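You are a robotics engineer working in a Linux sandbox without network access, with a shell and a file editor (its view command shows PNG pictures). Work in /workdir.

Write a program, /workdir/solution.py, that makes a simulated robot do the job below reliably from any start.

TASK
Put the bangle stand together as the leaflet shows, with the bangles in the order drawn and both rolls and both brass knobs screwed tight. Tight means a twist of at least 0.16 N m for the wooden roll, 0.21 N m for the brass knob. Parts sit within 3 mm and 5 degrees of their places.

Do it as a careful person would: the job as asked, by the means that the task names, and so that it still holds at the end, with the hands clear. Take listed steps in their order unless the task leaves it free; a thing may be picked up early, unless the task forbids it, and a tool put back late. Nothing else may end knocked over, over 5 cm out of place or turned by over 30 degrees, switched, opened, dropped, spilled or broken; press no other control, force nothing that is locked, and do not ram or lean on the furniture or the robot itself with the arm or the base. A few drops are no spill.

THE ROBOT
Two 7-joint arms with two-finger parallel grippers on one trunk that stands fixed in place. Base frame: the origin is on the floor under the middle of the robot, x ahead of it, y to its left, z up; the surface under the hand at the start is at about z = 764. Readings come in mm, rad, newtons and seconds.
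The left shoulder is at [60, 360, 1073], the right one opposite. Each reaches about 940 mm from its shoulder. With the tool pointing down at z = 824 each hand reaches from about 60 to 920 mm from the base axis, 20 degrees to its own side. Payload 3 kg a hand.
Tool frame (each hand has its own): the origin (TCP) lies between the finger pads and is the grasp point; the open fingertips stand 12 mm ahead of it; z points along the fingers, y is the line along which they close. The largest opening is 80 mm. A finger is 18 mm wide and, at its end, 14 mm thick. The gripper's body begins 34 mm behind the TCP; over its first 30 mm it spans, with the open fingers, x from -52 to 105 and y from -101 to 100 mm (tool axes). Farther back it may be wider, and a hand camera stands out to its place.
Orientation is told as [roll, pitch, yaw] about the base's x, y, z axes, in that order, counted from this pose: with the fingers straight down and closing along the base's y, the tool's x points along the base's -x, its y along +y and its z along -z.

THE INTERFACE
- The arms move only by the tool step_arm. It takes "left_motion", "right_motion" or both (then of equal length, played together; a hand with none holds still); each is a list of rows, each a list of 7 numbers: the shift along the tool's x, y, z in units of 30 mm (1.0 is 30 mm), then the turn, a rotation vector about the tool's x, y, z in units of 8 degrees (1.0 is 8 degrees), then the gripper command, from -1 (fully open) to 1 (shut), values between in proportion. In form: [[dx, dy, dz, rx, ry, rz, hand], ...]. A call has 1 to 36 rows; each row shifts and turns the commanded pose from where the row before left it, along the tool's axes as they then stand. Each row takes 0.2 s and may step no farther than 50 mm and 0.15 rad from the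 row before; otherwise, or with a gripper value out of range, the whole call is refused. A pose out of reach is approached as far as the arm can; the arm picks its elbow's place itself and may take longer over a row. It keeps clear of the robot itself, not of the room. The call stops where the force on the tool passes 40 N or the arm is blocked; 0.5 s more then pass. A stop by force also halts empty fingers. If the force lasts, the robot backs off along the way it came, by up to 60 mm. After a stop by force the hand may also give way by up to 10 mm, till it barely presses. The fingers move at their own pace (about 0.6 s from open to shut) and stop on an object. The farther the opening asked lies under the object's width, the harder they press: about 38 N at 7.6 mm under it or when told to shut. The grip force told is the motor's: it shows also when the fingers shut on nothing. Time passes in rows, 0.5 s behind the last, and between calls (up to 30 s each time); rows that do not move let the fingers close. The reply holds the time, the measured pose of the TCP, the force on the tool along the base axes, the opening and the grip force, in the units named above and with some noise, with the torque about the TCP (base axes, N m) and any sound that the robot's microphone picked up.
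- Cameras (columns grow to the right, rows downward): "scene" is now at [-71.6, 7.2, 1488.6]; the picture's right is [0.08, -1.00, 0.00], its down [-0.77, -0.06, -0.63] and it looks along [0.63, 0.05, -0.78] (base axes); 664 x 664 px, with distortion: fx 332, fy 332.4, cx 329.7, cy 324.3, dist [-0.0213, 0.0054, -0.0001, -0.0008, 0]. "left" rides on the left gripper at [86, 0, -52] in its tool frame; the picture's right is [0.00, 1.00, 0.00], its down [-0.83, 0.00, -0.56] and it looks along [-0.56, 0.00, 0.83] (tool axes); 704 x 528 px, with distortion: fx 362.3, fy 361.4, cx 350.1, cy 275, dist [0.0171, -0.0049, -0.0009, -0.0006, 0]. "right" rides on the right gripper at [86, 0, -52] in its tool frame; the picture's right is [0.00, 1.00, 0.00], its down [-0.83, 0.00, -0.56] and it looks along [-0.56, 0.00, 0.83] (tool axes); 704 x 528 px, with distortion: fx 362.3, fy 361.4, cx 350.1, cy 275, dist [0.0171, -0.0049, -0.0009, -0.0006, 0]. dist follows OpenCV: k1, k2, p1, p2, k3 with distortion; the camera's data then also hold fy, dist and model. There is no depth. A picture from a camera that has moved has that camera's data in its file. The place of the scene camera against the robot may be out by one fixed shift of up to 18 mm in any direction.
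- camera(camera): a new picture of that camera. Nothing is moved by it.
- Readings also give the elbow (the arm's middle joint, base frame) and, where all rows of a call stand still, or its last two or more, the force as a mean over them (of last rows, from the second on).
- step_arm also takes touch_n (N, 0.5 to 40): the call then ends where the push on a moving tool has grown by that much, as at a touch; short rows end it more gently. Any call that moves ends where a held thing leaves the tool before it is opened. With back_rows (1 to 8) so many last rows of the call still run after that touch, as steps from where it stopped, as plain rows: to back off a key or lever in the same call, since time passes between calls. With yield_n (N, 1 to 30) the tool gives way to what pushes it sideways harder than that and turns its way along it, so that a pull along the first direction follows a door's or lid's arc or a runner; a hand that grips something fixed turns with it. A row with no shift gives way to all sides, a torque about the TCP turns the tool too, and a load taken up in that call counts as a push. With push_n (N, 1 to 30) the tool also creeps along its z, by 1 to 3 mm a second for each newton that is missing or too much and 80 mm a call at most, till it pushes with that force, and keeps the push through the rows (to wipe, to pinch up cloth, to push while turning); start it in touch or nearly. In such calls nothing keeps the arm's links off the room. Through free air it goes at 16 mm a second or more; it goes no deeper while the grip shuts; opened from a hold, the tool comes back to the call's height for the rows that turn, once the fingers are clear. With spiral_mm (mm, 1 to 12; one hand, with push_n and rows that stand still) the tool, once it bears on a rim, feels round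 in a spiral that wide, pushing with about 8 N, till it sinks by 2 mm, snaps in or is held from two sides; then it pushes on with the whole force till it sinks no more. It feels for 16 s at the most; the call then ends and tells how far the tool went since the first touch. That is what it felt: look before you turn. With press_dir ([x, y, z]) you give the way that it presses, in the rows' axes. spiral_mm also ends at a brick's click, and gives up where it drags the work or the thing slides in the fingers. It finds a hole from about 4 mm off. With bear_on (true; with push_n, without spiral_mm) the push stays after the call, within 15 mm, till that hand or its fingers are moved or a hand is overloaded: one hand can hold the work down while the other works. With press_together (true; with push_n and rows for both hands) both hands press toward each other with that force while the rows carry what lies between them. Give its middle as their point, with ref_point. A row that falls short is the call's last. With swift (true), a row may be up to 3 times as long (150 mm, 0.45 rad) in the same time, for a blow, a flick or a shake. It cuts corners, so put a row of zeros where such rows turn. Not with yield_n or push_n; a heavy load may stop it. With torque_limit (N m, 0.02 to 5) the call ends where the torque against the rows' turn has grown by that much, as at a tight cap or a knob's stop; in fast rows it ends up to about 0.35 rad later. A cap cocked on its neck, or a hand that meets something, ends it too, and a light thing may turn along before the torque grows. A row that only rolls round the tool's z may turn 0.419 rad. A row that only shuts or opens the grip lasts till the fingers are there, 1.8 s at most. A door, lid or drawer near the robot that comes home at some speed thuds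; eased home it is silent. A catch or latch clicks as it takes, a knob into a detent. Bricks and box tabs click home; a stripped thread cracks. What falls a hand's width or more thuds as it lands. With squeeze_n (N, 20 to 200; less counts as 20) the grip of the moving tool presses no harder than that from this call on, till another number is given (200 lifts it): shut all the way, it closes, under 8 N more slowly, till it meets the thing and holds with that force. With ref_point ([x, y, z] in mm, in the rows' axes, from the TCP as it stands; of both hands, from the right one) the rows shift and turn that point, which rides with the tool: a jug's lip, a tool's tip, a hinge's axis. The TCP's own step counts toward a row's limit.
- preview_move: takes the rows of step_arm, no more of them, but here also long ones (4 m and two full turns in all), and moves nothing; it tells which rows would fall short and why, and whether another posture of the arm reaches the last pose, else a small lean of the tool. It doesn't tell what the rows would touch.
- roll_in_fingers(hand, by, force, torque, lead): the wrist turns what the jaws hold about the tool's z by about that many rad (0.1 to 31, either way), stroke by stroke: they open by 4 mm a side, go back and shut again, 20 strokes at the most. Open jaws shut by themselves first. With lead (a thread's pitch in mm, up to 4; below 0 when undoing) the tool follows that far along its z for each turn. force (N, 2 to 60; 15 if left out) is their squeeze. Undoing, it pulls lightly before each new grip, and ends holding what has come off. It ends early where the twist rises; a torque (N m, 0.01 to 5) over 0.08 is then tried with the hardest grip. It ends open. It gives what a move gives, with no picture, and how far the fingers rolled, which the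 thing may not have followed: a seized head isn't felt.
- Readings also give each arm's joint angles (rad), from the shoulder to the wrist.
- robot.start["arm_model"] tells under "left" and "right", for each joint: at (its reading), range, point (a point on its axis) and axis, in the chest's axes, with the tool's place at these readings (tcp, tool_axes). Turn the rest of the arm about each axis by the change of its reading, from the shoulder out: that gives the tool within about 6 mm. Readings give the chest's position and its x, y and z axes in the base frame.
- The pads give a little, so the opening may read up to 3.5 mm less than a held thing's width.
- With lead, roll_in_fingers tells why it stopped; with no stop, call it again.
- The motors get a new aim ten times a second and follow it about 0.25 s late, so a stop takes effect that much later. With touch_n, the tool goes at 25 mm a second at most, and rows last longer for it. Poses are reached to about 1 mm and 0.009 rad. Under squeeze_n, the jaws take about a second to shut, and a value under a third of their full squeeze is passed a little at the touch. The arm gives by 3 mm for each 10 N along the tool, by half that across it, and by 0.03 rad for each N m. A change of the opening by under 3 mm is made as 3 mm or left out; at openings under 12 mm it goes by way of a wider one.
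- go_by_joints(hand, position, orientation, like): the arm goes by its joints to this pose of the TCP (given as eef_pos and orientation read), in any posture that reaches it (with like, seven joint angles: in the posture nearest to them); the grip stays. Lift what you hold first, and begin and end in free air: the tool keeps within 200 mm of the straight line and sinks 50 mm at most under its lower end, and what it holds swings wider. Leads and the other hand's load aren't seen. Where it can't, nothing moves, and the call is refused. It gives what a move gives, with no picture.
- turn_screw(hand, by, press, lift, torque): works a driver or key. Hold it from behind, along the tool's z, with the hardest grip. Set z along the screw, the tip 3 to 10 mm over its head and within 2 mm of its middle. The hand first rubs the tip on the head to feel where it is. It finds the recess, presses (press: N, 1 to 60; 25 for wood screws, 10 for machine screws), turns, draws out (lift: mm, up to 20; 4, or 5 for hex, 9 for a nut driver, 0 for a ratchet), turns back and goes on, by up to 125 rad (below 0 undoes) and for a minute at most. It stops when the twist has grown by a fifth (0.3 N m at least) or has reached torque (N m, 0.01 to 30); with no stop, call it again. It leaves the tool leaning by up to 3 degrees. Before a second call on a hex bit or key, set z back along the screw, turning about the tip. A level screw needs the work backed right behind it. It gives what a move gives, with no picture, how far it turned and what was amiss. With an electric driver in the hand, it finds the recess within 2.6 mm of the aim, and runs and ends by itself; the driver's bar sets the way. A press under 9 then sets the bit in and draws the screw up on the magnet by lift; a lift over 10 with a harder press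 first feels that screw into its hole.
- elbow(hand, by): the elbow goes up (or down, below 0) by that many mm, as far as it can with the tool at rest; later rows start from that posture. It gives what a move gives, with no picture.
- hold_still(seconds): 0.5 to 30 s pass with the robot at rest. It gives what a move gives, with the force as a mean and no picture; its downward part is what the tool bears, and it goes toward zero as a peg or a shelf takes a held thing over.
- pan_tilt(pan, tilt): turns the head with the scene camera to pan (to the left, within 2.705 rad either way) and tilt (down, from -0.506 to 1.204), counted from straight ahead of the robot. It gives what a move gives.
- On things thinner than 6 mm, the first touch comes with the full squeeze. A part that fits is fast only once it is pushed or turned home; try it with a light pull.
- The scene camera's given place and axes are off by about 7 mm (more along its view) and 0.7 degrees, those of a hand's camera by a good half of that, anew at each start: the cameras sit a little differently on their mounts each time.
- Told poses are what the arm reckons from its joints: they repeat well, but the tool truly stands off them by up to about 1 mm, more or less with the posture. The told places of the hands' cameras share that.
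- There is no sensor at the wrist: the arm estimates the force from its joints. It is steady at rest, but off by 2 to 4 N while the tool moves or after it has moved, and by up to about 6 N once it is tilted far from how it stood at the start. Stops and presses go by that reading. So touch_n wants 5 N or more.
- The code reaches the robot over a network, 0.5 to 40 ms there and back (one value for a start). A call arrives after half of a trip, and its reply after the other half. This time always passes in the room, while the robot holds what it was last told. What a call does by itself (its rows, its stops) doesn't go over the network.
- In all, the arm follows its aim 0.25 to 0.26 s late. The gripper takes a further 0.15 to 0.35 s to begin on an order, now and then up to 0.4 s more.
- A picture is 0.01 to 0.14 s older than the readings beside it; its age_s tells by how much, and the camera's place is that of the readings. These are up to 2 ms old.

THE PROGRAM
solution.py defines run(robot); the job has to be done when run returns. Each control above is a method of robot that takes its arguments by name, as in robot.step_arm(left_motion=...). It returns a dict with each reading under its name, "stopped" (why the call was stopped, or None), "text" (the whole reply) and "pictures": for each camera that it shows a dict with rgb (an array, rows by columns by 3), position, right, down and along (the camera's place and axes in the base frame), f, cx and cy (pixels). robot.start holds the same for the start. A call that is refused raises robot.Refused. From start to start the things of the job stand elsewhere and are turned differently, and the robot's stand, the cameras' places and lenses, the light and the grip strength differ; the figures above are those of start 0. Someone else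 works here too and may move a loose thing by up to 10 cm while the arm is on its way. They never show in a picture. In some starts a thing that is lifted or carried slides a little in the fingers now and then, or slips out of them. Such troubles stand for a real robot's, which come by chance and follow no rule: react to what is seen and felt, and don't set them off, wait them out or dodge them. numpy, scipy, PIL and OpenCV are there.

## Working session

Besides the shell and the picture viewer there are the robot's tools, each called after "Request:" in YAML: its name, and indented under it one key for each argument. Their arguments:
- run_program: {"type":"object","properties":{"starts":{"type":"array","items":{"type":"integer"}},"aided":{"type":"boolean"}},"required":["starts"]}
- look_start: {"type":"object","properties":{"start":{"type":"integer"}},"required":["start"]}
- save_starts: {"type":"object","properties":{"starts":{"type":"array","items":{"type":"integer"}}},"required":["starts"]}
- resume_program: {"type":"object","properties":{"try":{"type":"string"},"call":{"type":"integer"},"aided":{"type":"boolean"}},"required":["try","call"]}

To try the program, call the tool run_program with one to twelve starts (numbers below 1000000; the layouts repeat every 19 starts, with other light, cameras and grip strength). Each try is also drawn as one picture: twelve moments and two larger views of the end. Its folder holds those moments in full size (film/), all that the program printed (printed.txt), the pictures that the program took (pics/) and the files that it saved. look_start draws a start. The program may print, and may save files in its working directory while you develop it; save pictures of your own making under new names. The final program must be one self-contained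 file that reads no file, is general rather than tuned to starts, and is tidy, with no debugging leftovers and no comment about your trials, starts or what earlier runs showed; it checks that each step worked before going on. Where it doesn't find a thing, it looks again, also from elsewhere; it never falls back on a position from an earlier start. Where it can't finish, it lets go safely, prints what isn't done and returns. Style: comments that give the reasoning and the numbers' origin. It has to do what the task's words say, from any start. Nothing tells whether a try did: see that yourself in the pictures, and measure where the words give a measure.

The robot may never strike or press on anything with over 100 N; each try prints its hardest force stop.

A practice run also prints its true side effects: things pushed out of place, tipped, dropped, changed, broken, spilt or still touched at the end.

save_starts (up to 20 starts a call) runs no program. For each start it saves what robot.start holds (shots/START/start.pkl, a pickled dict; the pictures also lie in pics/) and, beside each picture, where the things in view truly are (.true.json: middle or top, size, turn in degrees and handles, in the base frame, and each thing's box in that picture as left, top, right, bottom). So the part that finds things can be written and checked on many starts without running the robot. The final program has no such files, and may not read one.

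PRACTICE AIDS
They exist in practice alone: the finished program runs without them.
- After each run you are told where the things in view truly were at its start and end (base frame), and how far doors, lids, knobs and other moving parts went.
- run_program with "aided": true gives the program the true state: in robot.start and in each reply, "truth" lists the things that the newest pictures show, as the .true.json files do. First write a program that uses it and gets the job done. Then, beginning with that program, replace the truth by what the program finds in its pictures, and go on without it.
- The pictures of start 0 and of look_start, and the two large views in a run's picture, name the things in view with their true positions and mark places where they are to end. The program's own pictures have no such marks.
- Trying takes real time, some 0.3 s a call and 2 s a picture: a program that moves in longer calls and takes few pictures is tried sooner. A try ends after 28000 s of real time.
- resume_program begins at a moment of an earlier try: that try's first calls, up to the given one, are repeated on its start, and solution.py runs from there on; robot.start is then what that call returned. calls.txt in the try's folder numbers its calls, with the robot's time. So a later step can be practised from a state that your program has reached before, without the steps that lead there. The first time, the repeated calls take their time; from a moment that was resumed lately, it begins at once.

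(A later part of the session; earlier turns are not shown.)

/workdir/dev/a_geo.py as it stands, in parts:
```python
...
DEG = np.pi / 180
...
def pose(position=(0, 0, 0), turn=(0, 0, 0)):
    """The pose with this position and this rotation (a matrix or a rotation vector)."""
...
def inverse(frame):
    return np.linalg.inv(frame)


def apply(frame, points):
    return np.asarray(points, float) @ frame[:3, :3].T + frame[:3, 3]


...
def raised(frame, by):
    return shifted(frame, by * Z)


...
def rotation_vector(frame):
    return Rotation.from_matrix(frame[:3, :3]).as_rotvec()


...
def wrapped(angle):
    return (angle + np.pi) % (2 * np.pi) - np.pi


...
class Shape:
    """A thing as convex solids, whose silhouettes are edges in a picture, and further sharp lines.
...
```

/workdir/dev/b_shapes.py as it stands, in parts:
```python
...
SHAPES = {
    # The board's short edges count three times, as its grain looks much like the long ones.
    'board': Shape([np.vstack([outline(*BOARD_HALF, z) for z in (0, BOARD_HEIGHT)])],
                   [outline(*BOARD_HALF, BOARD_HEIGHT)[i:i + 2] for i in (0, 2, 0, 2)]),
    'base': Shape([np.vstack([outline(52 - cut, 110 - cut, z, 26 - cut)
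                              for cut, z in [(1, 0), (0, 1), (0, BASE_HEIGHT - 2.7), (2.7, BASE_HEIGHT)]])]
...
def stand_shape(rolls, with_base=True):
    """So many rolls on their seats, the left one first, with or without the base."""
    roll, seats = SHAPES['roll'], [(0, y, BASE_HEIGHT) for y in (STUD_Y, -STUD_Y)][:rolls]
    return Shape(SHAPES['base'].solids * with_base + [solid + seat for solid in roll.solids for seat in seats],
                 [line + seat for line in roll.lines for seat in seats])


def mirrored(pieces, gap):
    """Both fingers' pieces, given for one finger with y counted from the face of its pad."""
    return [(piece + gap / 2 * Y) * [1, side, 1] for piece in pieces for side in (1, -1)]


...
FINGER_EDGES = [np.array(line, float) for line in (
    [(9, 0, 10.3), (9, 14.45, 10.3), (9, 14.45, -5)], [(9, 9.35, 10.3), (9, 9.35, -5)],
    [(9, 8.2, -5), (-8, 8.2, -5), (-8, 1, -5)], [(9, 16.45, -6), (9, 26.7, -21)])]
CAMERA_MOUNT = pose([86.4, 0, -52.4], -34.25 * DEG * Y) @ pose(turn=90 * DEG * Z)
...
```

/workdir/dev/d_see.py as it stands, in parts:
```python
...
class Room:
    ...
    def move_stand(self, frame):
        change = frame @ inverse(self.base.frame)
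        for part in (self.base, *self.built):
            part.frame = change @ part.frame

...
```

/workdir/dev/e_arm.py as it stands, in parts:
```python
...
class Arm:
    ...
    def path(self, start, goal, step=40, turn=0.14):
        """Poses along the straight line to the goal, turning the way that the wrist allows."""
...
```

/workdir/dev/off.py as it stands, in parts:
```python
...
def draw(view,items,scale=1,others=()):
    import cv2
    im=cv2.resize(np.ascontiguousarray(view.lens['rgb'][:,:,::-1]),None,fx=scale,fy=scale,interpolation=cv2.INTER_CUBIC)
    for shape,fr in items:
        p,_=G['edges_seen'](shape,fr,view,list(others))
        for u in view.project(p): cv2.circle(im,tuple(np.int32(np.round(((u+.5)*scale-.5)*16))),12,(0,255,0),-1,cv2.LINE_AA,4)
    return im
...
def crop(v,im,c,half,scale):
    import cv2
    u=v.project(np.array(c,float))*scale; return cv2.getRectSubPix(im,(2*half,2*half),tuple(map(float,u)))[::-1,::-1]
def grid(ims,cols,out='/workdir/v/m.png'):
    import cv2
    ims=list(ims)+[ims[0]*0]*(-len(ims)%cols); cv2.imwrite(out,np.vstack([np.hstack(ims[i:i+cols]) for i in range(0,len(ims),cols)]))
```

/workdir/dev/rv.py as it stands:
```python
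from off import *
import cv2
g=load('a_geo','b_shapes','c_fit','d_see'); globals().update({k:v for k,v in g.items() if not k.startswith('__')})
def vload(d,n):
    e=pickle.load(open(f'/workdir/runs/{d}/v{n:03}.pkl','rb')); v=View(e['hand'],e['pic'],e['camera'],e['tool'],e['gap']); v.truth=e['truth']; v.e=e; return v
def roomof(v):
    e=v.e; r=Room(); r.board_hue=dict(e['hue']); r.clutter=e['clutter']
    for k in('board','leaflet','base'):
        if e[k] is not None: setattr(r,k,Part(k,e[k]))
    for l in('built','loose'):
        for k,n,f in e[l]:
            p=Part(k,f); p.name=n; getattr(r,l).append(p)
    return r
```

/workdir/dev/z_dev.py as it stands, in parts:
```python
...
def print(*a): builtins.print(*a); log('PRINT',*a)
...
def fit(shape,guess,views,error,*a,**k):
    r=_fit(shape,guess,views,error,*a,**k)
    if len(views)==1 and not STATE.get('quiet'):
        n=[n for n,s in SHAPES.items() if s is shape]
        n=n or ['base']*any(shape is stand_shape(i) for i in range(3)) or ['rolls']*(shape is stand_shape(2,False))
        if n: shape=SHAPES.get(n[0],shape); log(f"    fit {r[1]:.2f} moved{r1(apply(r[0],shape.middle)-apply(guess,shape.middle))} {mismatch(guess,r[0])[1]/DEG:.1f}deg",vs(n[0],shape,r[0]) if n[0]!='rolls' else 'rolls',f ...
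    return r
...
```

```bash
cd /workdir; grep -E "SEATED|PINCH|TWIST|ONSTAND|STEP|DONE|PRINT|PEEK|CAMED" runs/014_start26/log.txt | cut -c1-200 | head -150
```

```text
[0 0] STEP red bangle left real 1
[3 536]   SEATED red bangle [4.4, -1.4, 0.1] true [5.0, -1.0]
[3 536]  ONSTAND red bangle [4.4, -1.4, 0.1] lean0.0 screwed0.00
[3 536]  PINCHPLAN [('right', -38), ('left', -128)]
[18 553]  PINCHED roll[603,-139] roll[605,-23] red[4,-2]
[35 576]  PINCHED roll[602,-142] roll[602,-26] red[1,0]
[35 576]   SEATED red bangle [1.4, -0.0, 0.0] true [1.0, 0.0]
[35 576] DONE base@[601.2, -84.8, 788.5] lean0.2 err[-0.8, -0.8, -0.5] tilt0 yaw-90.0 | red bangle@[601.3, -26.8, 799.3] lean0.2 err[-1.7, -0.8, -0.7] tilt0 yaw-53.0
[35 576] STEP blue bangle right real 89
[60 610]  CAMEDOWN 44.5 xy [0.4, 0.8] blue bangle@[601.6, -141.8, 844.1] lean0.3 err[-0.4, 0.2, -1.9] tilt0 yaw-57.0
[65 613]   SEATED blue bangle [0.8, 0.3, 0.0] true [0.0, 0.0]
[65 613]  ONSTAND blue bangle [0.8, 0.3, 0.0] lean0.0 screwed0.00
[65 613] DONE base@[601.0, -84.4, 787.7] lean0.4 err[-1.0, -0.4, -1.3] tilt0 yaw-90.0 | blue bangle@[601.1, -142.3, 799.1] lean0.4 err[-0.9, -0.3, -0.9] tilt0 yaw-57.0
[65 613] STEP yellow bangle left real 155
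[86 638]  CAMEDOWN 31.2 xy [0.9, 0.2] yellow bangle@[602.4, -25.8, 843.2] lean0.1 err[-0.6, 0.2, -1.8] tilt0 yaw-74.0
[91 642]   SEATED yellow bangle [1.8, -0.4, -0.0] true [1.0, -0.0]
[91 642]  ONSTAND yellow bangle [1.8, -0.4, -0.0] lean0.0 screwed0.00
[91 642] DONE base@[601.9, -84.1, 787.8] lean0.2 err[-0.1, -0.1, -1.2] tilt0 yaw-90.0 | yellow bangle@[601.5, -26.0, 812.6] lean0.2 err[-1.5, 0.0, -1.4] tilt0 yaw-74.0
[91 642] STEP white bangle right real 213
[111 665]  CAMEDOWN 31.4 xy [0.1, -0.3] white bangle@[601.1, -142.9, 845.2] lean0.2 err[-0.9, 0.1, -0.8] tilt1 yaw-115.0
[116 669]   SEATED white bangle [0.7, -0.5, 0.1] true [0.0, 0.0]
[116 669]  ONSTAND white bangle [0.7, -0.5, 0.1] lean0.0 screwed0.00
[116 669] DONE base@[601.2, -84.2, 787.5] lean0.4 err[-0.8, -0.2, -1.5] tilt0 yaw-90.0 | white bangle@[601.3, -142.1, 812.9] lean0.4 err[-0.7, -0.1, -1.1] tilt0 yaw-115.0
[116 669] STEP green bangle left real 264
[135 692]  CAMEDOWN 17.4 xy [-0.0, 0.1] green bangle@[601.5, -26.0, 843.5] lean0.4 err[-0.5, -0.0, -1.5] tilt0 yaw-151.0
[140 696]   SEATED green bangle [-2.4, 2.4, -0.1] true [-3.0, 2.0]
[140 696]  ONSTAND green bangle [-2.4, 2.4, -0.1] lean0.0 screwed0.00
[140 696]  PINCHPLAN [('right', -38), ('left', -128)]
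[163 719]  PINCHED roll[603,-143] roll[605,-27] red[1,0] yel[1,-1] gre[-2,1] blu[0,0] whi[0,-1]
[187 747]  PINCHED roll[601,-147] roll[602,-31] red[1,0] yel[0,0] gre[0,0] blu[1,-1] whi[1,-1]
[187 747]   SEATED green bangle [-0.4, -0.2, -0.1] true [0.0, 0.0]
[187 747] DONE base@[601.3, -90.2, 788.4] lean0.1 err[-0.7, -1.2, -0.6] tilt0 yaw-91.0 | green bangle@[601.9, -32.2, 827.2] lean0.1 err[-0.1, -1.2, -0.8] tilt0 yaw-151.0
[187 747] STEP purple bangle right real 447
[206 773]  CAMEDOWN 17.1 xy [0.5, 0.4] purple bangle@[601.3, -147.0, 843.9] lean0.3 err[0.3, 1.0, -1.1] tilt1 yaw-178.0
[211 776]   SEATED purple bangle [0.3, -0.6, -0.1] true [0.0, -1.0]
[211 776]  ONSTAND purple bangle [0.3, -0.6, -0.1] lean0.0 screwed0.00
[211 776] DONE base@[601.1, -89.3, 787.8] lean0.1 err[-0.9, -0.3, -1.2] tilt0 yaw-91.0 | purple bangle@[600.5, -147.3, 826.8] lean0.1 err[-0.5, 0.7, -1.2] tilt0 yaw-178.0
[211 776] STEP bar top real 509
[234 807]  CAMEDOWN 12.8 xy [0.6, -1.0] bar@[602.8, -90.6, 877.7] lean0.5 err[-1.2, -0.6, -2.3] tilt10 yaw88.0
[243 816]  CAMEDOWN -0.2 xy [-0.2, 1.0] bar@[601.2, -88.0, 863.3] lean0.5 err[-0.8, 0.0, -2.7] tilt3 yaw89.0
[248 819]  ONSTAND bar [-0.2, 0.2, -0.1] lean0.2 screwed0.00
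[248 819] DONE base@[601.2, -88.2, 787.0] lean0.1 err[-0.8, 0.8, -2.0] tilt0 yaw-91.0 | bar@[601.1, -88.1, 863.0] lean0.1 err[0.1, -0.1, -2.0] tilt0 yaw90.0
[248 819] STEP knob left real 605
[271 850]  CAMEDOWN 7.2 xy [0.8, 0.1] knob@[602.9, -30.7, 887.4] lean0.1 err[-0.1, 0.3, -1.6] tilt0 yaw-45.0
[279 865]  ONSTAND knob [0.8, 0.2, 5.7] lean0.1 screwed4.53
[281 867]   PEEK before 16 roll[601,-147] roll[603,-31] red[1,0] yel[0,0] gre[0,0] blu[1,0] whi[1,-1] pur[1,-1]
[283 868]   PEEK after 16 roll[602,-147] roll[603,-31] red[1,0] yel[0,0] gre[0,0] blu[0,-1] whi[0,-1] pur[0,-1]
[286 874]   PEEK before 39 roll[602,-143] roll[605,-28] red[0,1] yel[-1,1] gre[-1,1] blu[0,-1] whi[0,-1] pur[0,-1]
[288 876]   PEEK after 39 roll[602,-143] roll[605,-27] red[0,0] yel[-1,0] gre[-1,-1] blu[0,-1] whi[1,-1] pur[0,-1]
[293 882]  ONSTAND knob [0.6, -0.1, 5.1] lean0.2 screwed8.91
[295 883]   PEEK before 16 roll[602,-143] roll[605,-27] red[0,0] yel[-1,0] gre[-1,-1] blu[0,-1] whi[1,-1] pur[0,-1]
[297 884]   PEEK after 16 roll[602,-144] roll[605,-28] red[0,1] yel[-1,1] gre[-1,0] blu[1,0] whi[1,0] pur[0,0]
[300 890]   PEEK before 39 roll[602,-141] roll[604,-25] red[0,1] yel[-1,1] gre[-1,0] blu[0,0] whi[0,0] pur[0,0]
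[302 891]   PEEK after 39 roll[602,-141] roll[604,-25] red[0,1] yel[-1,1] gre[-1,0] blu[0,0] whi[0,0] pur[0,0]
[307 896]  ONSTAND knob [0.0, -0.6, 5.5] lean0.3 screwed13.30
[309 898]   PEEK before 16 roll[602,-141] roll[604,-25] red[0,1] yel[-1,1] gre[-1,0] blu[0,0] whi[0,0] pur[0,0]
[311 899]   PEEK after 16 roll[602,-141] roll[604,-25] red[0,1] yel[-1,1] gre[-1,0] blu[0,0] whi[0,0] pur[0,0]
[313 902]   PEEK before 39 roll[602,-141] roll[604,-25] red[1,1] yel[0,1] gre[-1,0] blu[0,0] whi[0,0] pur[0,0]
[315 904]   PEEK after 39 roll[602,-141] roll[604,-25] red[1,1] yel[0,1] gre[-1,0] blu[0,0] whi[0,0] pur[0,0]
[320 909]  ONSTAND knob [0.7, 0.5, 2.9] lean0.2 screwed17.70
[322 910]   PEEK before 16 roll[602,-141] roll[604,-25] red[1,1] yel[0,1] gre[-1,0] blu[0,0] whi[0,0] pur[0,0]
[324 912]   PEEK after 16 roll[602,-141] roll[604,-25] red[0,1] yel[-1,1] gre[-1,0] blu[0,0] whi[0,0] pur[0,0]
[326 916]   PEEK before 39 roll[602,-141] roll[605,-25] red[0,1] yel[-1,1] gre[-1,0] blu[1,0] whi[1,0] pur[0,0]
[328 918]   PEEK after 39 roll[602,-141] roll[604,-25] red[1,1] yel[0,1] gre[0,0] blu[1,0] whi[1,0] pur[0,0]
[333 923]  ONSTAND knob [0.6, 0.7, 2.1] lean0.2 screwed22.10
[335 924]   PEEK before 16 roll[602,-141] roll[604,-25] red[1,1] yel[0,1] gre[0,0] blu[1,0] whi[1,0] pur[0,0]
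[337 926]   PEEK after 16 roll[602,-140] roll[603,-24] red[1,0] yel[0,0] gre[0,-1] blu[0,0] whi[1,0] pur[0,0]
[339 930]   PEEK before 39 roll[603,-140] roll[607,-24] red[0,0] yel[-1,0] gre[-1,-1] blu[1,0] whi[1,0] pur[0,0]
[341 932]   PEEK after 39 roll[603,-140] roll[607,-24] red[0,0] yel[-1,0] gre[-1,-1] blu[1,0] whi[1,0] pur[0,0]
[346 936]  ONSTAND knob [1.0, 0.3, 1.1] lean0.2 screwed26.47
[348 938]   PEEK before 16 roll[603,-140] roll[607,-24] red[0,0] yel[-1,0] gre[-1,-1] blu[1,0] whi[1,0] pur[0,0]
[350 939]   PEEK after 16 roll[603,-140] roll[607,-24] red[0,0] yel[-1,0] gre[-1,-1] blu[1,0] whi[1,0] pur[0,0]
[352 943]   PEEK before 39 roll[603,-140] roll[608,-24] red[0,0] yel[-1,0] gre[-1,-1] blu[1,-1] whi[1,-1] pur[1,0]
[354 945]   PEEK after 39 roll[603,-140] roll[608,-24] red[0,0] yel[-1,0] gre[-1,-1] blu[1,-1] whi[1,-1] pur[1,-1]
[359 950]  ONSTAND knob [0.0, -0.4, 2.1] lean0.3 screwed30.86
[361 951]   PEEK before 16 roll[603,-140] roll[608,-24] red[0,0] yel[-1,0] gre[-1,-1] blu[1,-1] whi[1,-1] pur[1,-1]
[363 952]   PEEK after 16 roll[603,-140] roll[608,-24] red[0,0] yel[-1,0] gre[-1,-1] blu[1,-1] whi[1,-1] pur[1,-1]
[366 957]   PEEK before 39 roll[603,-138] roll[605,-22] red[1,0] yel[0,0] gre[0,-1] blu[0,-1] whi[1,-1] pur[0,-1]
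[368 958]   PEEK after 39 roll[603,-138] roll[605,-22] red[1,0] yel[0,0] gre[0,-1] blu[0,-1] whi[1,-1] pur[0,0]
[373 963]  ONSTAND knob [0.1, -0.4, 0.1] lean0.2 screwed35.26
[375 965]   PEEK before 16 roll[603,-138] roll[605,-22] red[1,0] yel[0,0] gre[0,-1] blu[0,-1] whi[1,-1] pur[0,0]
[377 966]   PEEK after 16 roll[603,-138] roll[605,-22] red[1,0] yel[0,0] gre[-1,-1] blu[0,0] whi[1,0] pur[0,0]
[380 974]   PEEK before 39 roll[603,-139] roll[605,-23] red[1,0] yel[0,1] gre[0,0] blu[1,0] whi[1,0] pur[1,0]
[382 975]   PEEK after 39 roll[604,-139] roll[606,-23] red[0,0] yel[0,1] gre[0,-1] blu[0,0] whi[0,0] pur[0,0]
[386 978]  ONSTAND knob [-0.4, -0.3, -0.8] lean0.1 screwed37.88
[388 979]   PEEK before 16 roll[604,-139] roll[606,-23] red[0,0] yel[0,1] gre[0,-1] blu[0,0] whi[0,0] pur[0,0]
[390 980]   PEEK after 16 roll[604,-139] roll[606,-23] red[0,0] yel[0,1] gre[0,-1] blu[0,0] whi[0,0] pur[0,0]
[395 986]   PEEK before 39 roll[604,-139] roll[607,-23] red[0,0] yel[-1,0] gre[-1,-1] blu[0,0] whi[0,0] pur[0,0]
[397 988]   PEEK after 39 roll[604,-139] roll[606,-23] red[1,0] yel[0,0] gre[0,-1] blu[0,0] whi[0,0] pur[0,0]
[398 989]  TWIST 0.36 zero -0.06
[402 991]  ONSTAND knob [0.1, 0.5, -0.4] lean0.1 screwed38.00
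[402 991] PRINT The left knob took a twist of 0.36 N m.
[402 991] DONE base@[604.5, -81.1, 787.9] lean0.2 err[-0.5, -0.1, -1.1] tilt0 yaw-91.0 | knob@[606.5, -23.0, 880.5] lean0.2 err[0.5, -0.0, -1.5] tilt0 yaw-38.0
[402 991] STEP knob right real 1275
[425 1024]  CAMEDOWN 11.3 xy [-0.3, -0.6] knob@[606.8, -140.3, 892.8] lean0.2 err[1.8, -0.3, 1.8] tilt3 yaw102.0
[431 1028] PRINT Trying again, as the stand is not where it was.
[461 1069] STEP knob right real 1479
[481 1115]  CAMEDOWN 12.7 xy [0.3, 0.0] knob@[595.6, -145.1, 894.1] lean0.1 err[0.6, -1.1, 1.1] tilt2 yaw107.0
[490 1123]  CAMEDOWN 13.2 xy [0.1, 0.3] knob@[595.0, -145.1, 894.8] lean0.3 err[1.0, -1.1, 1.8] tilt3 yaw107.0
[497 1144] PRINT Trying again, as the knob has slid in the fingers.
[529 1185] STEP knob right real 1859
[547 1228]  CAMEDOWN 9.4 xy [-0.2, -0.2] knob@[587.2, -150.1, 890.8] lean0.3 err[1.2, -1.1, 1.8] tilt0 yaw112.0
[560 1238]  CAMEDOWN 8.8 xy [0.3, 0.0] knob@[582.7, -152.5, 890.2] lean0.1 err[-0.3, -0.5, 1.2] tilt0 yaw118.0
[567 1259] PRINT Trying again, as the stand is not where it was.
[599 1306] STEP knob right real 2242
[622 1356]  CAMEDOWN 11.9 xy [0.4, -0.4] knob@[581.7, -153.7, 892.9] lean0.3 err[1.7, -0.7, 1.9] tilt0 yaw121.0
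[630 1363]  CAMEDOWN 9.2 xy [-0.1, -0.6] knob@[581.4, -153.4, 891.0] lean0.6 err[1.4, -0.4, 2.0] tilt0 yaw122.0
[643 1389]  CAMEDOWN 9.8 xy [0.4, 0.0] knob@[583.3, -154.8, 891.3] lean0.2 err[1.3, -0.8, 2.3] tilt0 yaw124.0
[657 1416]  CAMEDOWN 8.8 xy [0.1, -0.3] knob@[578.8, -155.0, 890.5] lean0.4 err[0.8, -1.0, 1.5] tilt0 yaw122.0
[661 1435] PRINT Trying again, as the knob does not go onto its stud.
[692 1477] STEP knob right real 2922
[716 1522]  CAMEDOWN 9.0 xy [-0.1, -0.7] knob@[578.7, -153.6, 891.0] lean0.3 err[0.7, -0.6, 2.0] tilt0 yaw126.0
[731 1534]  CAMEDOWN 9.2 xy [0.1, 0.2] knob@[580.6, -156.8, 890.7] lean0.4 err[0.6, -0.8, 1.7] tilt0 yaw127.0
[740 1558]  CAMEDOWN 8.4 xy [0.2, 0.3] knob@[579.5, -154.1, 890.7] lean0.2 err[1.5, -1.1, 1.7] tilt0 yaw123.0
[748 1580] PRINT Trying again, as the stand is not where it was.
[776 1618] STEP knob right real 3366
[799 1658]  CAMEDOWN 8.3 xy [-0.1, 0.6] knob@[604.7, -190.6, 890.6] lean0.2 err[0.7, -0.6, 1.6] tilt0 yaw122.0
[805 1663] PRINT Trying again, as the stand is not where it was.
[837 1704] STEP knob right real 3612
[859 1749]  CAMEDOWN 8.4 xy [-0.8, 0.4] knob@[596.1, -194.0, 890.6] lean0.1 err[1.1, -1.0, 1.6] tilt0 yaw128.0
[873 1759]  CAMEDOWN 11.8 xy [-0.3, -0.4] knob@[593.1, -197.2, 893.6] lean0.4 err[1.1, -1.2, 1.6] tilt3 yaw129.0
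[887 1786]  CAMEDOWN 11.7 xy [0.4, 0.4] knob@[593.1, -201.2, 893.9] lean0.3 err[1.1, -0.2, 1.9] tilt3 yaw120.0
[900 1812]  CAMEDOWN 9.4 xy [-0.1, -0.4] knob@[586.1, -206.3, 890.8] lean0.1 err[1.1, -0.3, 1.8] tilt0 yaw124.0
[904 1832] PRINT Trying again, as the knob does not go onto its stud.
[915 1850] PRINT Not done: right knob, left centring of the bangles, right centring of the bangles
```

View /workdir/runs/014_start26/film.png

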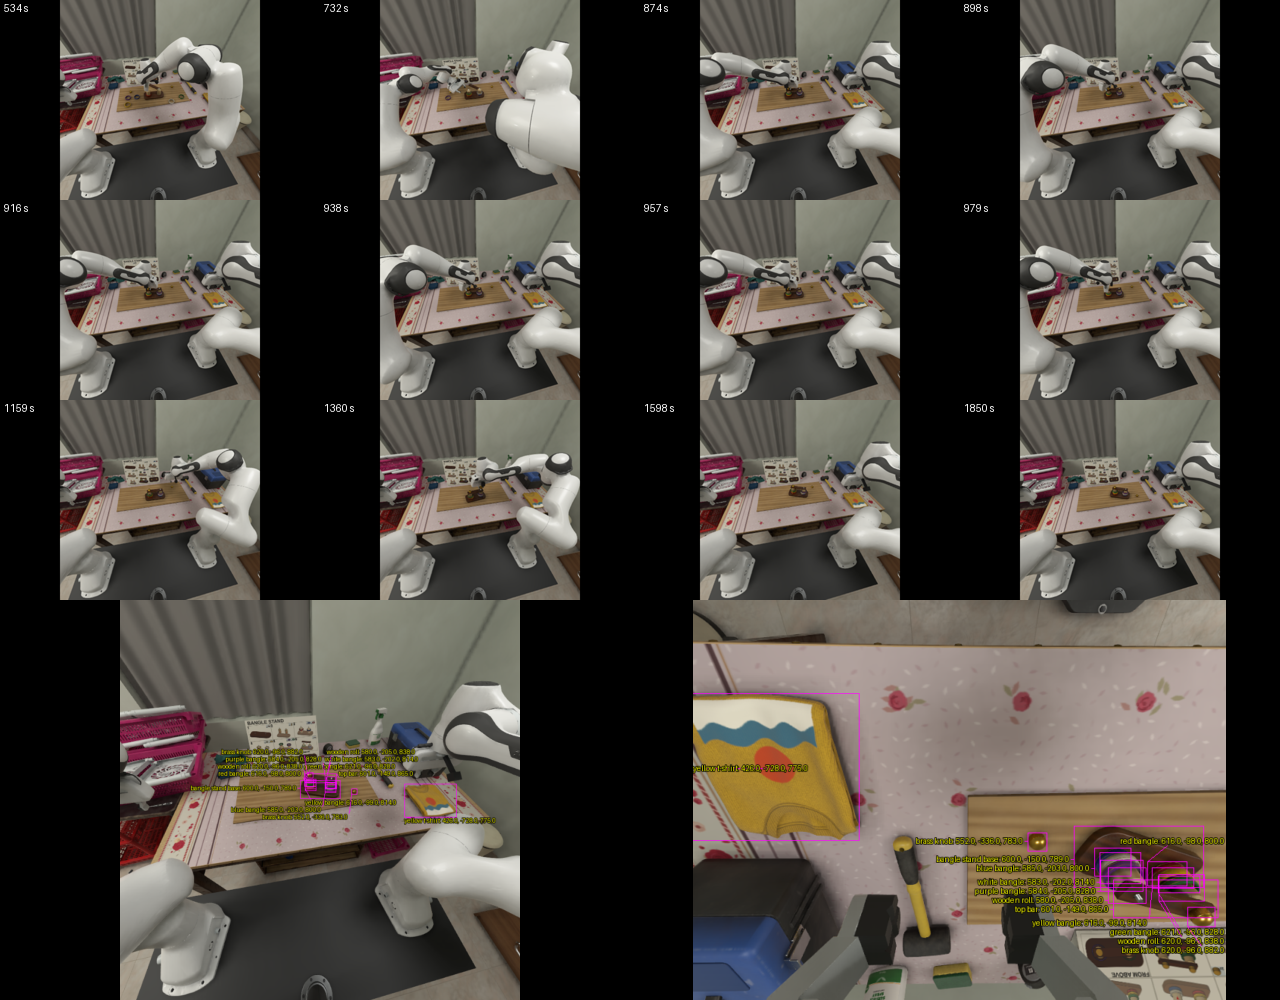

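```bash
cd /workdir; awk -F'[][ ]' '$2>=402 && $2<=432 || $2>=470 && $2<=498' runs/014_start26/log.txt | sed -E 's/ q \[[^]]*\]//' | cut -c1-330
```

```text
[402 991]   look 43 l[606.2, -23.2, 895.4] sw[0.0, 0.0] roll-0.53
[402 991]     fit 0.70 moved[0.4, -0.7, -1.2] 0.3deg base@[604.2, -81.5, 787.8] lean0.2 err[-0.8, -0.5, -1.2] tilt0 yaw-91.0 hd-1.8
[402 991]     fit 0.73 moved[0.3, 0.4, 0.1] 0.1deg rolls hd-1.7
[402 991]     fit 0.64 moved[6.3, -1.2, -1.2] 5.7deg base@[604.1, -81.5, 787.8] lean0.2 err[-0.9, -0.5, -1.2] tilt0 yaw-91.0 hd-1.9
[402 991]     fit 0.62 moved[0.3, 0.4, 0.1] 0.1deg rolls hd-1.8
[402 991]     fit 0.51 moved[0.1, 0.5, -0.4] 0.1deg knob@[606.6, -22.5, 880.1] lean0.1 err[0.6, 0.5, -1.9] tilt0 yaw-38.0 
[402 991]  ONSTAND knob [0.1, 0.5, -0.4] lean0.1 screwed38.00
[402 991] PRINT The left knob took a twist of 0.36 N m.
[402 991] DONE base@[604.5, -81.1, 787.9] lean0.2 err[-0.5, -0.1, -1.1] tilt0 yaw-91.0 | knob@[606.5, -23.0, 880.5] lean0.2 err[0.5, -0.0, -1.5] tilt0 yaw-38.0
[402 991] STEP knob right real 1275
[403 993]    . l 1 2s  [606.3, -22.9, 918.3] F [-0.1, -1.2, -1.2] Tz -0.07 g 39.1 0.1  
[404 997]    . l 14 6s  [332.7, 480.2, 1082.2] F [0.2, -2.4, 0.6] Tz 0.14 g 39.1 0.1  
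[405 998]    . l 1 1s  [329.4, 479.6, 1080.2] F [0.4, -2.6, 0.9] Tz 0.16 g 39.1 0.1  
[406 998]  direct knob [709.0, -320.0, 783.0] r[709.5, -319.8, 788.2] sw[0.0, -0.0] roll-0.84
[407 999]    . r 1 2s  [330.9, -480.1, 1080.3] F [1.0, -0.3, -1.3] Tz 0.14 g 38.9 0.0  
[408 1002]    . r 11 5s  [709.9, -318.6, 867.6] F [1.2, 0.1, 0.3] Tz 0.09 g 38.9 0.0  
[409 1003]    . r 1 1s  [709.9, -318.7, 867.3] F [0.7, 0.3, -0.4] Tz 0.09 g 38.9 0.0  
[410 1003]   look 44 r[709.9, -318.7, 867.3] sw[0.0, 0.0] roll-0.84
[410 1003]     fit 0.70 moved[4.1, -1.5, -0.2] 0.5deg knob@[713.5, -321.3, 783.4] lean0.0 err[3.5, -0.3, 0.4] tilt0 yaw-89.0 
[410 1003]     fit 0.33 moved[-6.2, -0.6, -0.3] 0.0deg knob@[707.4, -321.9, 782.8] lean180.0 err[-2.6, -0.9, -0.2] tilt0 yaw-89.0 
[410 1003]     fit 0.71 moved[0.4, 0.0, -3.9] 1.4deg knob@[714.0, -321.3, 782.5] lean1.2 err[4.0, -0.3, -0.5] tilt0 yaw-89.0 
[410 1003]     fit 0.69 moved[4.6, -1.5, -1.0] 1.1deg knob@[714.1, -321.3, 782.3] lean0.9 err[4.1, -0.3, -0.7] tilt0 yaw-89.0 
[411 1003]  direct knob [714.0, -321.0, 783.0] r[713.5, -321.3, 788.3] sw[-0.0, -0.0] roll-0.85
[412 1004]    . r 1 1s  [713.5, -320.6, 867.5] F [-0.2, -1.0, -1.8] Tz 0.15 g 38.9 0.1  
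[413 1009]    . r 21 7s {'touch_n': 8} [713.5, -321.1, 788.1] F [1.1, -1.3, 1.1] Tz 0.26 g 38.9 0.1  
[414 1010]    . r 1 4s  [713.5, -321.1, 788.1] F [1.9, -1.4, 1.4] Tz 0.21 g 27.3 38.2  
[415 1011]    . r 2 3s  [713.2, -320.3, 823.3] F [1.2, -0.3, -1.1] Tz 0.07 g 27.3 38.3  
[416 1013]    . r 3 4s  [713.4, -320.3, 894.6] F [1.0, -0.2, -2.1] Tz 0.01 g 27.3 38.1  
[417 1019]    . r 25 13s  [602.5, -138.5, 914.7] F [1.3, -1.9, -1.1] Tz 0.13 g 27.3 37.3  
[418 1019]    . r 1 2s  [602.4, -138.9, 914.5] F [1.7, -2.7, -1.1] Tz 0.09 g 27.3 38.1  
[419 1019]   look 45 r[602.4, -138.9, 914.5] sw[-0.0, 0.0] roll2.20
[419 1019]     fit 0.67 moved[-0.1, 0.0, 1.7] 2.1deg knob@[602.3, -138.9, 911.3] lean1.9 err[0.3, -0.9, 1.3] tilt1 yaw105.0 
[419 1019]   held True tcp [-0.2, 0.0, 13.8] tilt2.1
[419 1019]     fit 0.45 moved[3.7, 0.3, -0.3] 0.3deg base@[608.2, -80.8, 788.7] lean0.1 err[3.2, 0.2, -0.3] tilt0 yaw-91.0 hd-1.4
[419 1019]     fit 0.31 moved[0.7, -0.4, 0.0] 0.1deg rolls hd-1.3
[420 1020]    . r 1 3s  [606.5, -138.8, 913.9] F [2.4, -0.8, -1.6] Tz 0.07 g 27.3 37.6  
[421 1021]    . r 1 2s  [606.2, -138.4, 914.0] F [1.6, -0.7, -1.5] Tz 0.06 g 27.3 38.1  
[422 1021]   look 46 r[606.2, -138.4, 914.0] sw[-1.0, 2.0] roll2.22
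[422 1021]     fit 0.76 moved[0.4, 0.1, 0.4] 0.5deg knob@[606.3, -138.3, 911.2] lean0.8 err[1.3, -1.3, 2.2] tilt3 yaw106.0 
[422 1021]   held True tcp [0.2, 0.1, 13.4] tilt1.6
[422 1021]     fit 0.46 moved[-0.4, -1.3, -0.1] 0.0deg base@[607.8, -82.1, 788.9] lean0.0 err[2.8, -1.1, -0.1] tilt0 yaw-91.0 hd-1.4
[422 1021]     fit 0.34 moved[0.9, 0.4, -0.0] 0.1deg rolls hd-1.6
[423 1022]    . r 1 3s  [606.0, -138.8, 899.4] F [0.5, 0.1, 0.1] Tz 0.1 g 27.3 38.1  
[424 1023]    . r 1 2s  [606.8, -140.2, 899.1] F [0.0, 0.2, 1.1] Tz 0.07 g 27.3 37.3  
[425 1024]    . r 4 6s {'touch_n': 8} [606.6, -140.4, 895.6] F [-1.0, 0.1, 2.2] Tz 0.07 g 27.3 38.0 stopped in row 3 (right hand): the force on the tool changed by as much as was asked; the commanded pose now lies on the row's line, as far along as t 
[425 1024]  CAMEDOWN 11.3 xy [-0.3, -0.6] knob@[606.8, -140.3, 892.8] lean0.2 err[1.8, -0.3, 1.8] tilt3 yaw102.0
[426 1026]    . r 4 9s {'push_n': 10} [606.7, -140.5, 893.6] F [-2.3, -2.8, 9.8] Tz 0.1 g 27.3 37.8  
[427 1026]    . r 1 8s  [607.0, -141.0, 910.3] F [1.2, 0.5, -3.8] Tz 0.07 g 27.3 37.7  
[428 1027]    . r 1 2s  [606.6, -139.7, 913.3] F [1.1, -0.7, -3.0] Tz -0.03 g 27.3 38.0  
[429 1028]    . r 1 2s  [606.9, -139.0, 912.8] F [1.5, -1.0, -3.1] Tz 0.04 g 27.3 38.0  
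[430 1028]    . r 1 2s  [606.8, -139.0, 912.8] F [1.4, -1.1, -3.1] Tz 0.04 g 27.3 38.3  
[431 1028]   look 47 r[606.8, -139.0, 912.8] sw[-1.0, 2.0] roll2.21
[431 1028]     fit 0.62 moved[-0.1, -0.0, -0.1] 0.9deg knob@[606.9, -138.9, 910.0] lean1.3 err[0.9, -0.9, 2.0] tilt4 yaw102.0 
[431 1028]   held True tcp [0.1, 0.1, 13.5] tilt0.9
[431 1028]     fit 0.33 moved[-6.5, -5.4, 0.2] 0.1deg base@[602.2, -87.1, 789.2] lean0.0 err[4.2, -0.1, 0.2] tilt0 yaw-90.0 hd-1.7
[431 1028] PRINT Trying again, as the stand is not where it was.
[432 1030]    . r 1 3s  [606.9, -139.0, 912.8] F [1.4, -1.1, -3.1] Tz 0.04 g 27.3 37.8  
[470 1101]    . r 21 8s {'touch_n': 8} [713.5, -320.2, 788.2] F [0.6, 0.3, 1.0] Tz 0.27 g 39.3 0.1  
[471 1102]    . r 1 8s  [713.5, -320.1, 788.2] F [0.5, 0.4, 0.9] Tz 0.27 g 27.3 37.9  
[472 1103]    . r 2 4s  [713.4, -320.5, 823.3] F [0.3, -1.6, -0.7] Tz 0.1 g 27.3 38.1  
[473 1105]    . r 3 5s  [713.8, -320.7, 894.3] F [0.4, -1.1, -2.8] Tz 0.15 g 27.3 38.0  
[474 1110]    . r 25 15s  [597.6, -145.6, 914.0] F [0.9, -0.5, 0.3] Tz 0.21 g 27.3 38.2  
[475 1111]    . r 1 2s  [595.6, -148.1, 914.5] F [1.2, -1.5, -0.3] Tz 0.04 g 27.3 38.1  
[476 1112]    . r 1 2s  [596.1, -147.9, 914.4] F [1.2, -1.1, -0.2] Tz 0.08 g 27.3 37.9  
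[477 1112]   look 55 r[596.1, -147.9, 914.4] sw[-0.0, -0.0] roll2.23
[477 1112]     fit 0.65 moved[-0.3, -0.0, 1.5] 1.9deg knob@[595.8, -148.0, 911.0] lean2.2 err[0.8, -1.0, 1.0] tilt1 yaw107.0 
[477 1112]   held True tcp [-0.5, 0.0, 14.0] tilt1.9
[477 1112]     fit 0.44 moved[-0.9, 2.7, -0.2] 0.2deg base@[596.1, -87.0, 788.8] lean0.0 err[-1.9, -0.0, -0.2] tilt0 yaw-90.0 hd-0.9
[477 1112]     fit 0.19 moved[-0.3, -0.1, 0.0] 0.2deg rolls hd-1.0
[478 1113]    . r 1 3s  [594.9, -144.4, 899.6] F [-0.6, -2.2, -0.8] Tz 0.13 g 27.3 37.9  
[479 1114]    . r 1 2s  [595.6, -145.9, 900.6] F [-0.3, 0.4, -0.9] Tz 0.07 g 27.3 37.9  
[480 1114]    . r 1 2s  [595.9, -144.7, 899.1] F [1.1, -0.9, -1.3] Tz 0.09 g 27.3 37.4  
[481 1115]    . r 4 5s {'touch_n': 8} [596.0, -145.0, 897.4] F [1.0, -0.2, 0.0] Tz 0.18 g 27.3 37.7 stopped in row 3 (right hand): the force on the tool changed by as much as was asked; the commanded pose now lies on the row's line, as far along as t 
[481 1115]  CAMEDOWN 12.7 xy [0.3, 0.0] knob@[595.6, -145.1, 894.1] lean0.1 err[0.6, -1.1, 1.1] tilt2 yaw107.0
[482 1117]    . r 4 8s {'push_n': 10} [596.3, -144.7, 897.3] F [-1.2, -2.0, 8.9] Tz 0.17 g 27.3 37.9  
[483 1118]    . r 1 3s  [596.2, -145.1, 909.2] F [-0.3, -0.1, -2.2] Tz 0.06 g 27.3 38.3  
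[484 1118]    . r 1 2s  [595.9, -144.9, 914.1] F [-0.6, 0.5, -1.3] Tz 0.0 g 27.3 37.7  
[485 1119]    . r 1 2s  [595.0, -144.6, 913.7] F [-0.2, 0.4, -1.2] Tz 0.06 g 27.3 38.0  
[486 1120]    . r 1 2s  [595.0, -144.6, 913.7] F [-0.2, 0.3, -1.1] Tz 0.07 g 27.3 37.8  
[487 1120]   look 56 r[595.0, -144.6, 913.7] sw[-0.0, 2.0] roll2.23
[487 1120]     fit 0.79 moved[0.5, 0.2, 0.7] 0.2deg knob@[595.1, -144.5, 911.1] lean0.2 err[1.1, -0.5, 2.1] tilt2 yaw107.0 
[487 1120]   held True tcp [0.1, 0.1, 13.3] tilt2.0
[487 1120]     fit 0.43 moved[-0.3, -0.3, -0.0] 0.1deg base@[595.8, -87.3, 789.0] lean0.0 err[-2.2, -0.3, -0.0] tilt0 yaw-90.0 hd-0.8
[487 1120]     fit 0.25 moved[-1.5, -0.4, 0.2] 0.3deg rolls hd-1.1
[488 1121]    . r 1 2s  [594.1, -145.2, 899.5] F [1.2, -0.8, -0.4] Tz 0.28 g 27.3 38.5  
[489 1122]    . r 1 2s  [595.1, -145.6, 899.1] F [0.4, -1.7, -0.7] Tz 0.22 g 27.3 38.3  
[490 1123]    . r 4 5s {'touch_n': 8} [594.9, -145.2, 897.4] F [1.7, -1.6, -1.5] Tz 0.23 g 27.3 37.5 stopped in row 3 (right hand): the force on the tool changed by as much as was asked; the commanded pose now lies on the row's line, as far along as t 
[490 1123]  CAMEDOWN 13.2 xy [0.1, 0.3] knob@[595.0, -145.1, 894.8] lean0.3 err[1.0, -1.1, 1.8] tilt3 yaw107.0
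[491 1124]    . r 4 9s {'push_n': 10} [595.1, -145.1, 897.1] F [0.3, -1.7, 8.8] Tz 0.23 g 27.3 38.3  
[492 1141]    . r 4 123s {'push_n': 10, 'spiral_mm': 3} [596.6, -148.3, 893.3] F [4.4, -3.7, 9.0] Tz 0.12 g 27.3 38.7  ['the right tool went since the first touch: [1.6, -3.3, -4.1]']
[493 1141]    . r 1 7s  [595.1, -147.0, 909.9] F [0.1, -0.9, -1.7] Tz 0.04 g 27.1 38.2  
[494 1142]    . r 1 3s  [596.1, -148.5, 913.7] F [3.2, 0.5, -1.3] Tz 0.0 g 27.1 38.4  
[495 1143]    . r 1 2s  [594.8, -145.3, 913.2] F [2.0, -0.8, 0.3] Tz 0.1 g 27.1 38.1  
[496 1144]    . r 1 2s  [594.9, -145.4, 913.2] F [2.2, -0.8, 0.2] Tz 0.1 g 27.1 38.1  
[497 1144]   look 57 r[594.9, -145.4, 913.2] sw[-0.0, 2.0] roll2.24
[497 1144]     fit 0.65 moved[1.3, 0.2, 0.3] 2.1deg knob@[596.3, -145.0, 910.9] lean2.2 err[1.3, -1.0, 1.9] tilt5 yaw113.0 
[497 1144]   held True tcp [1.5, 0.0, 12.9] tilt0.7
[497 1144] PRINT Trying again, as the knob has slid in the fingers.
[498 1144]    . r 1 2s  [594.9, -145.4, 913.2] F [2.1, -0.7, 0.2] Tz 0.09 g 27.1 37.6  
```

```bash
cd /workdir; export OMP_NUM_THREADS=1; cat > /tmp/v2.py <<'E'
import sys; sys.path.insert(0,'/workdir/dev')
from rv import *
ims=[]
for n in map(int,sys.argv[2:]):
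    v=vload(sys.argv[1],n); r=roomof(v)
    tb=[t for t in v.truth if t['name'].endswith('base')]
    items=[]; occ=[(v.fingers,v.tool,1.5)]
    if v.e['held']: occ.append((SHAPES[v.e['held'][0]],v.tool@v.e['held'][1],1.5))
    if tb:
        t=tb[0]; fr=pose([*t['centre'][:2],773],wrapped(2*np.radians(t['yaw']+90))/2*Z); r.move_stand(fr)
        items=[(stand_shape(2),fr)]; occ+=[(p.shape,p.frame,1) for p in r.built if p.kind!='roll']
    ims.append(draw(v,items,1,occ))
grid(ims,2)
E
python /tmp/v2.py 014_start26 44 46 55 43
```

```text
(no output)
```

View /workdir/v/m.png

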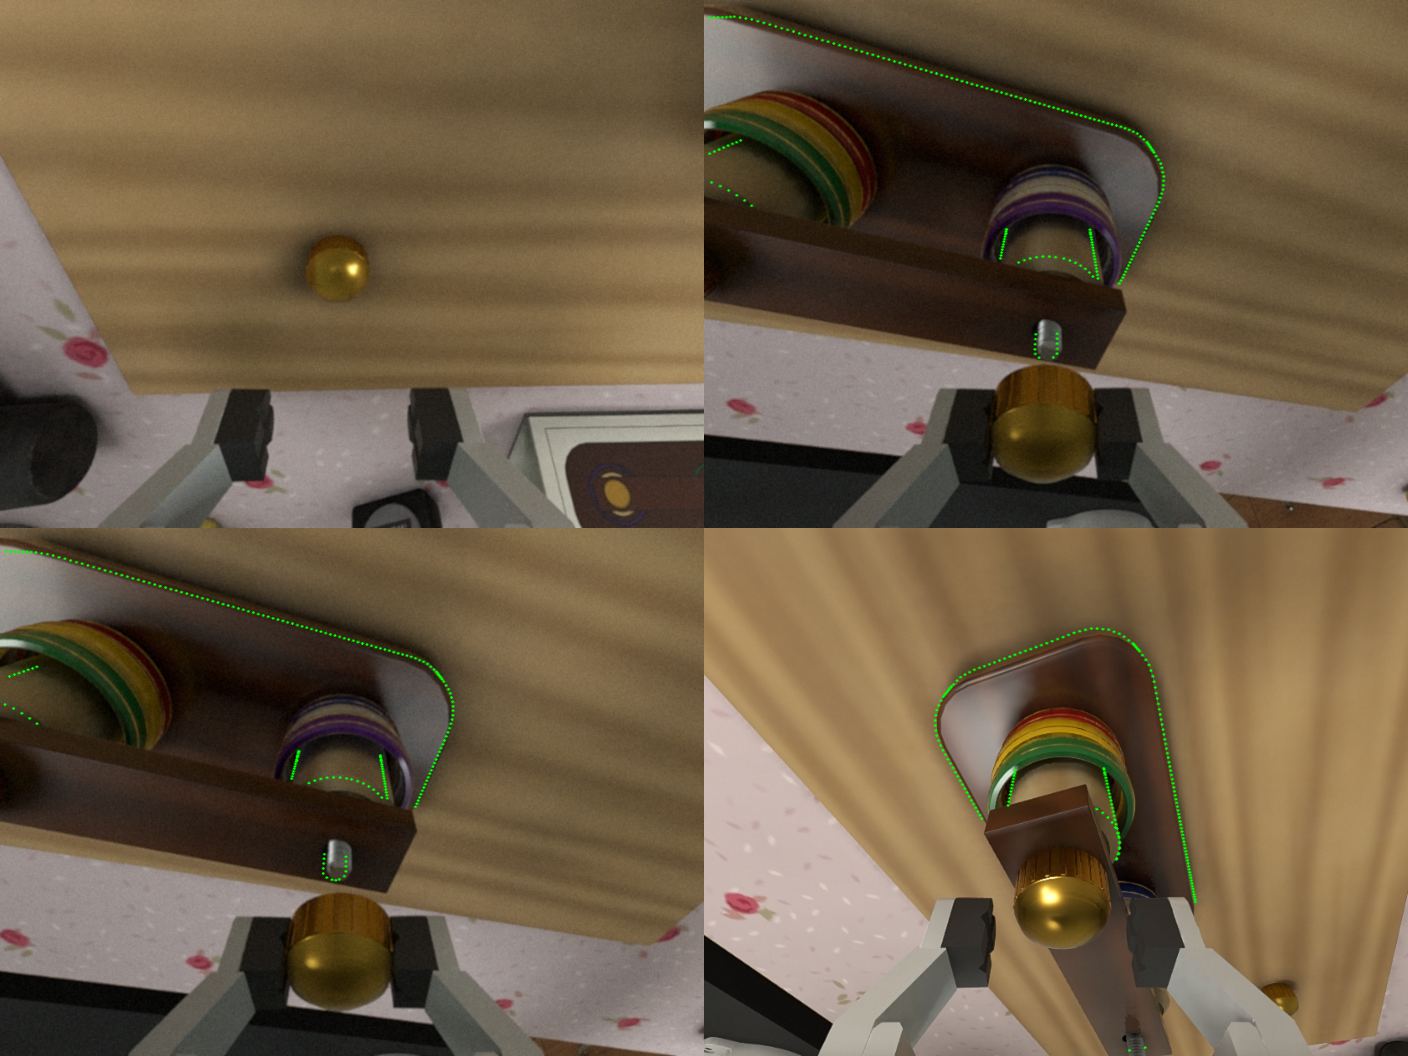

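```bash
cd /workdir; export OMP_NUM_THREADS=1; cat > /tmp/v3.py <<'E'
import sys; sys.path.insert(0,'/workdir/dev')
from rv import *
d='014_start26'; ims=[]
def bright(im): return np.uint8(255*(im/255.)**0.6)
v=vload(d,44); r=roomof(v); K=SHAPES['knob']
t=[t for t in v.truth if 'knob' in t['name']]; print(t)
tr=pose([*t[0]['centre'][:2],773])
fr,sc=fit(K,tr,[v],(4,4,0.7,.3,.3,5)); print(fr[:3,3],sc)
for f in (tr,fr): ims.append(crop(v,bright(draw(v,[(K,f)],4)),tr[:3,3]+10*Z,230,4))
print('mount',(inverse(v.tool)@v.camera)[:3,3],rotation_vector(inverse(CAMERA_MOUNT)@inverse(v.tool)@v.camera)/DEG)
v=vload(d,45); h=v.e['held'][1]; print(inverse(h)[:3,3])
fr,sc=fit(K,v.tool@h,[v],(2.5,.4,2.5,.7,4,.7),v.tool)
ims.append(crop(v,bright(draw(v,[(K,v.tool@h)],3,[(v.fingers,v.tool,0)])),fr[:3,3]+10*Z,230,3))
ims.append(crop(v,bright(draw(v,[(K,fr)],3,[(v.fingers,v.tool,0)])),fr[:3,3]+10*Z,230,3))
F=Shape([],mirrored(FINGER_EDGES,v.gap))
ims.append(crop(v,bright(draw(v,[(F,v.tool)],2)),fr[:3,3]+10*Z,230,2))
v=vload(d,46); r=roomof(v); t=[t for t in v.truth if t['name'].endswith('base')][0]; fr=pose([*t['centre'][:2],773],-1.5*DEG*Z)
ims.append(crop(v,bright(draw(v,[(stand_shape(2),fr),(SHAPES['bar'],raised(fr,86))],2)),apply(fr,(20,-58,75)),230,2))
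grid(ims,3)
E
python /tmp/v3.py
```

```text
[{'name': 'brass knob', 'centre': [606.0, -23.0, 882.0], 'size': [28.0, 28.0, 21.0], 'yaw': -38.0, 'tilt': 0, 'foot_top_z': [871.0, 892.0]}, {'name': 'brass knob', 'centre': [710.0, -321.0, 783.0], 'size': [28.0, 28.0, 21.0], 'yaw': -89.0, 'tilt': 0, 'foot_top_z': [773.0, 794.0]}]
[606. -23. 773.] 0
mount [ 88.27559619   2.81525243 -52.51227929] [-0.01330976  0.08354203  0.20634507]
[1.13686550e-13 5.68433864e-14 1.55000000e+01]
```

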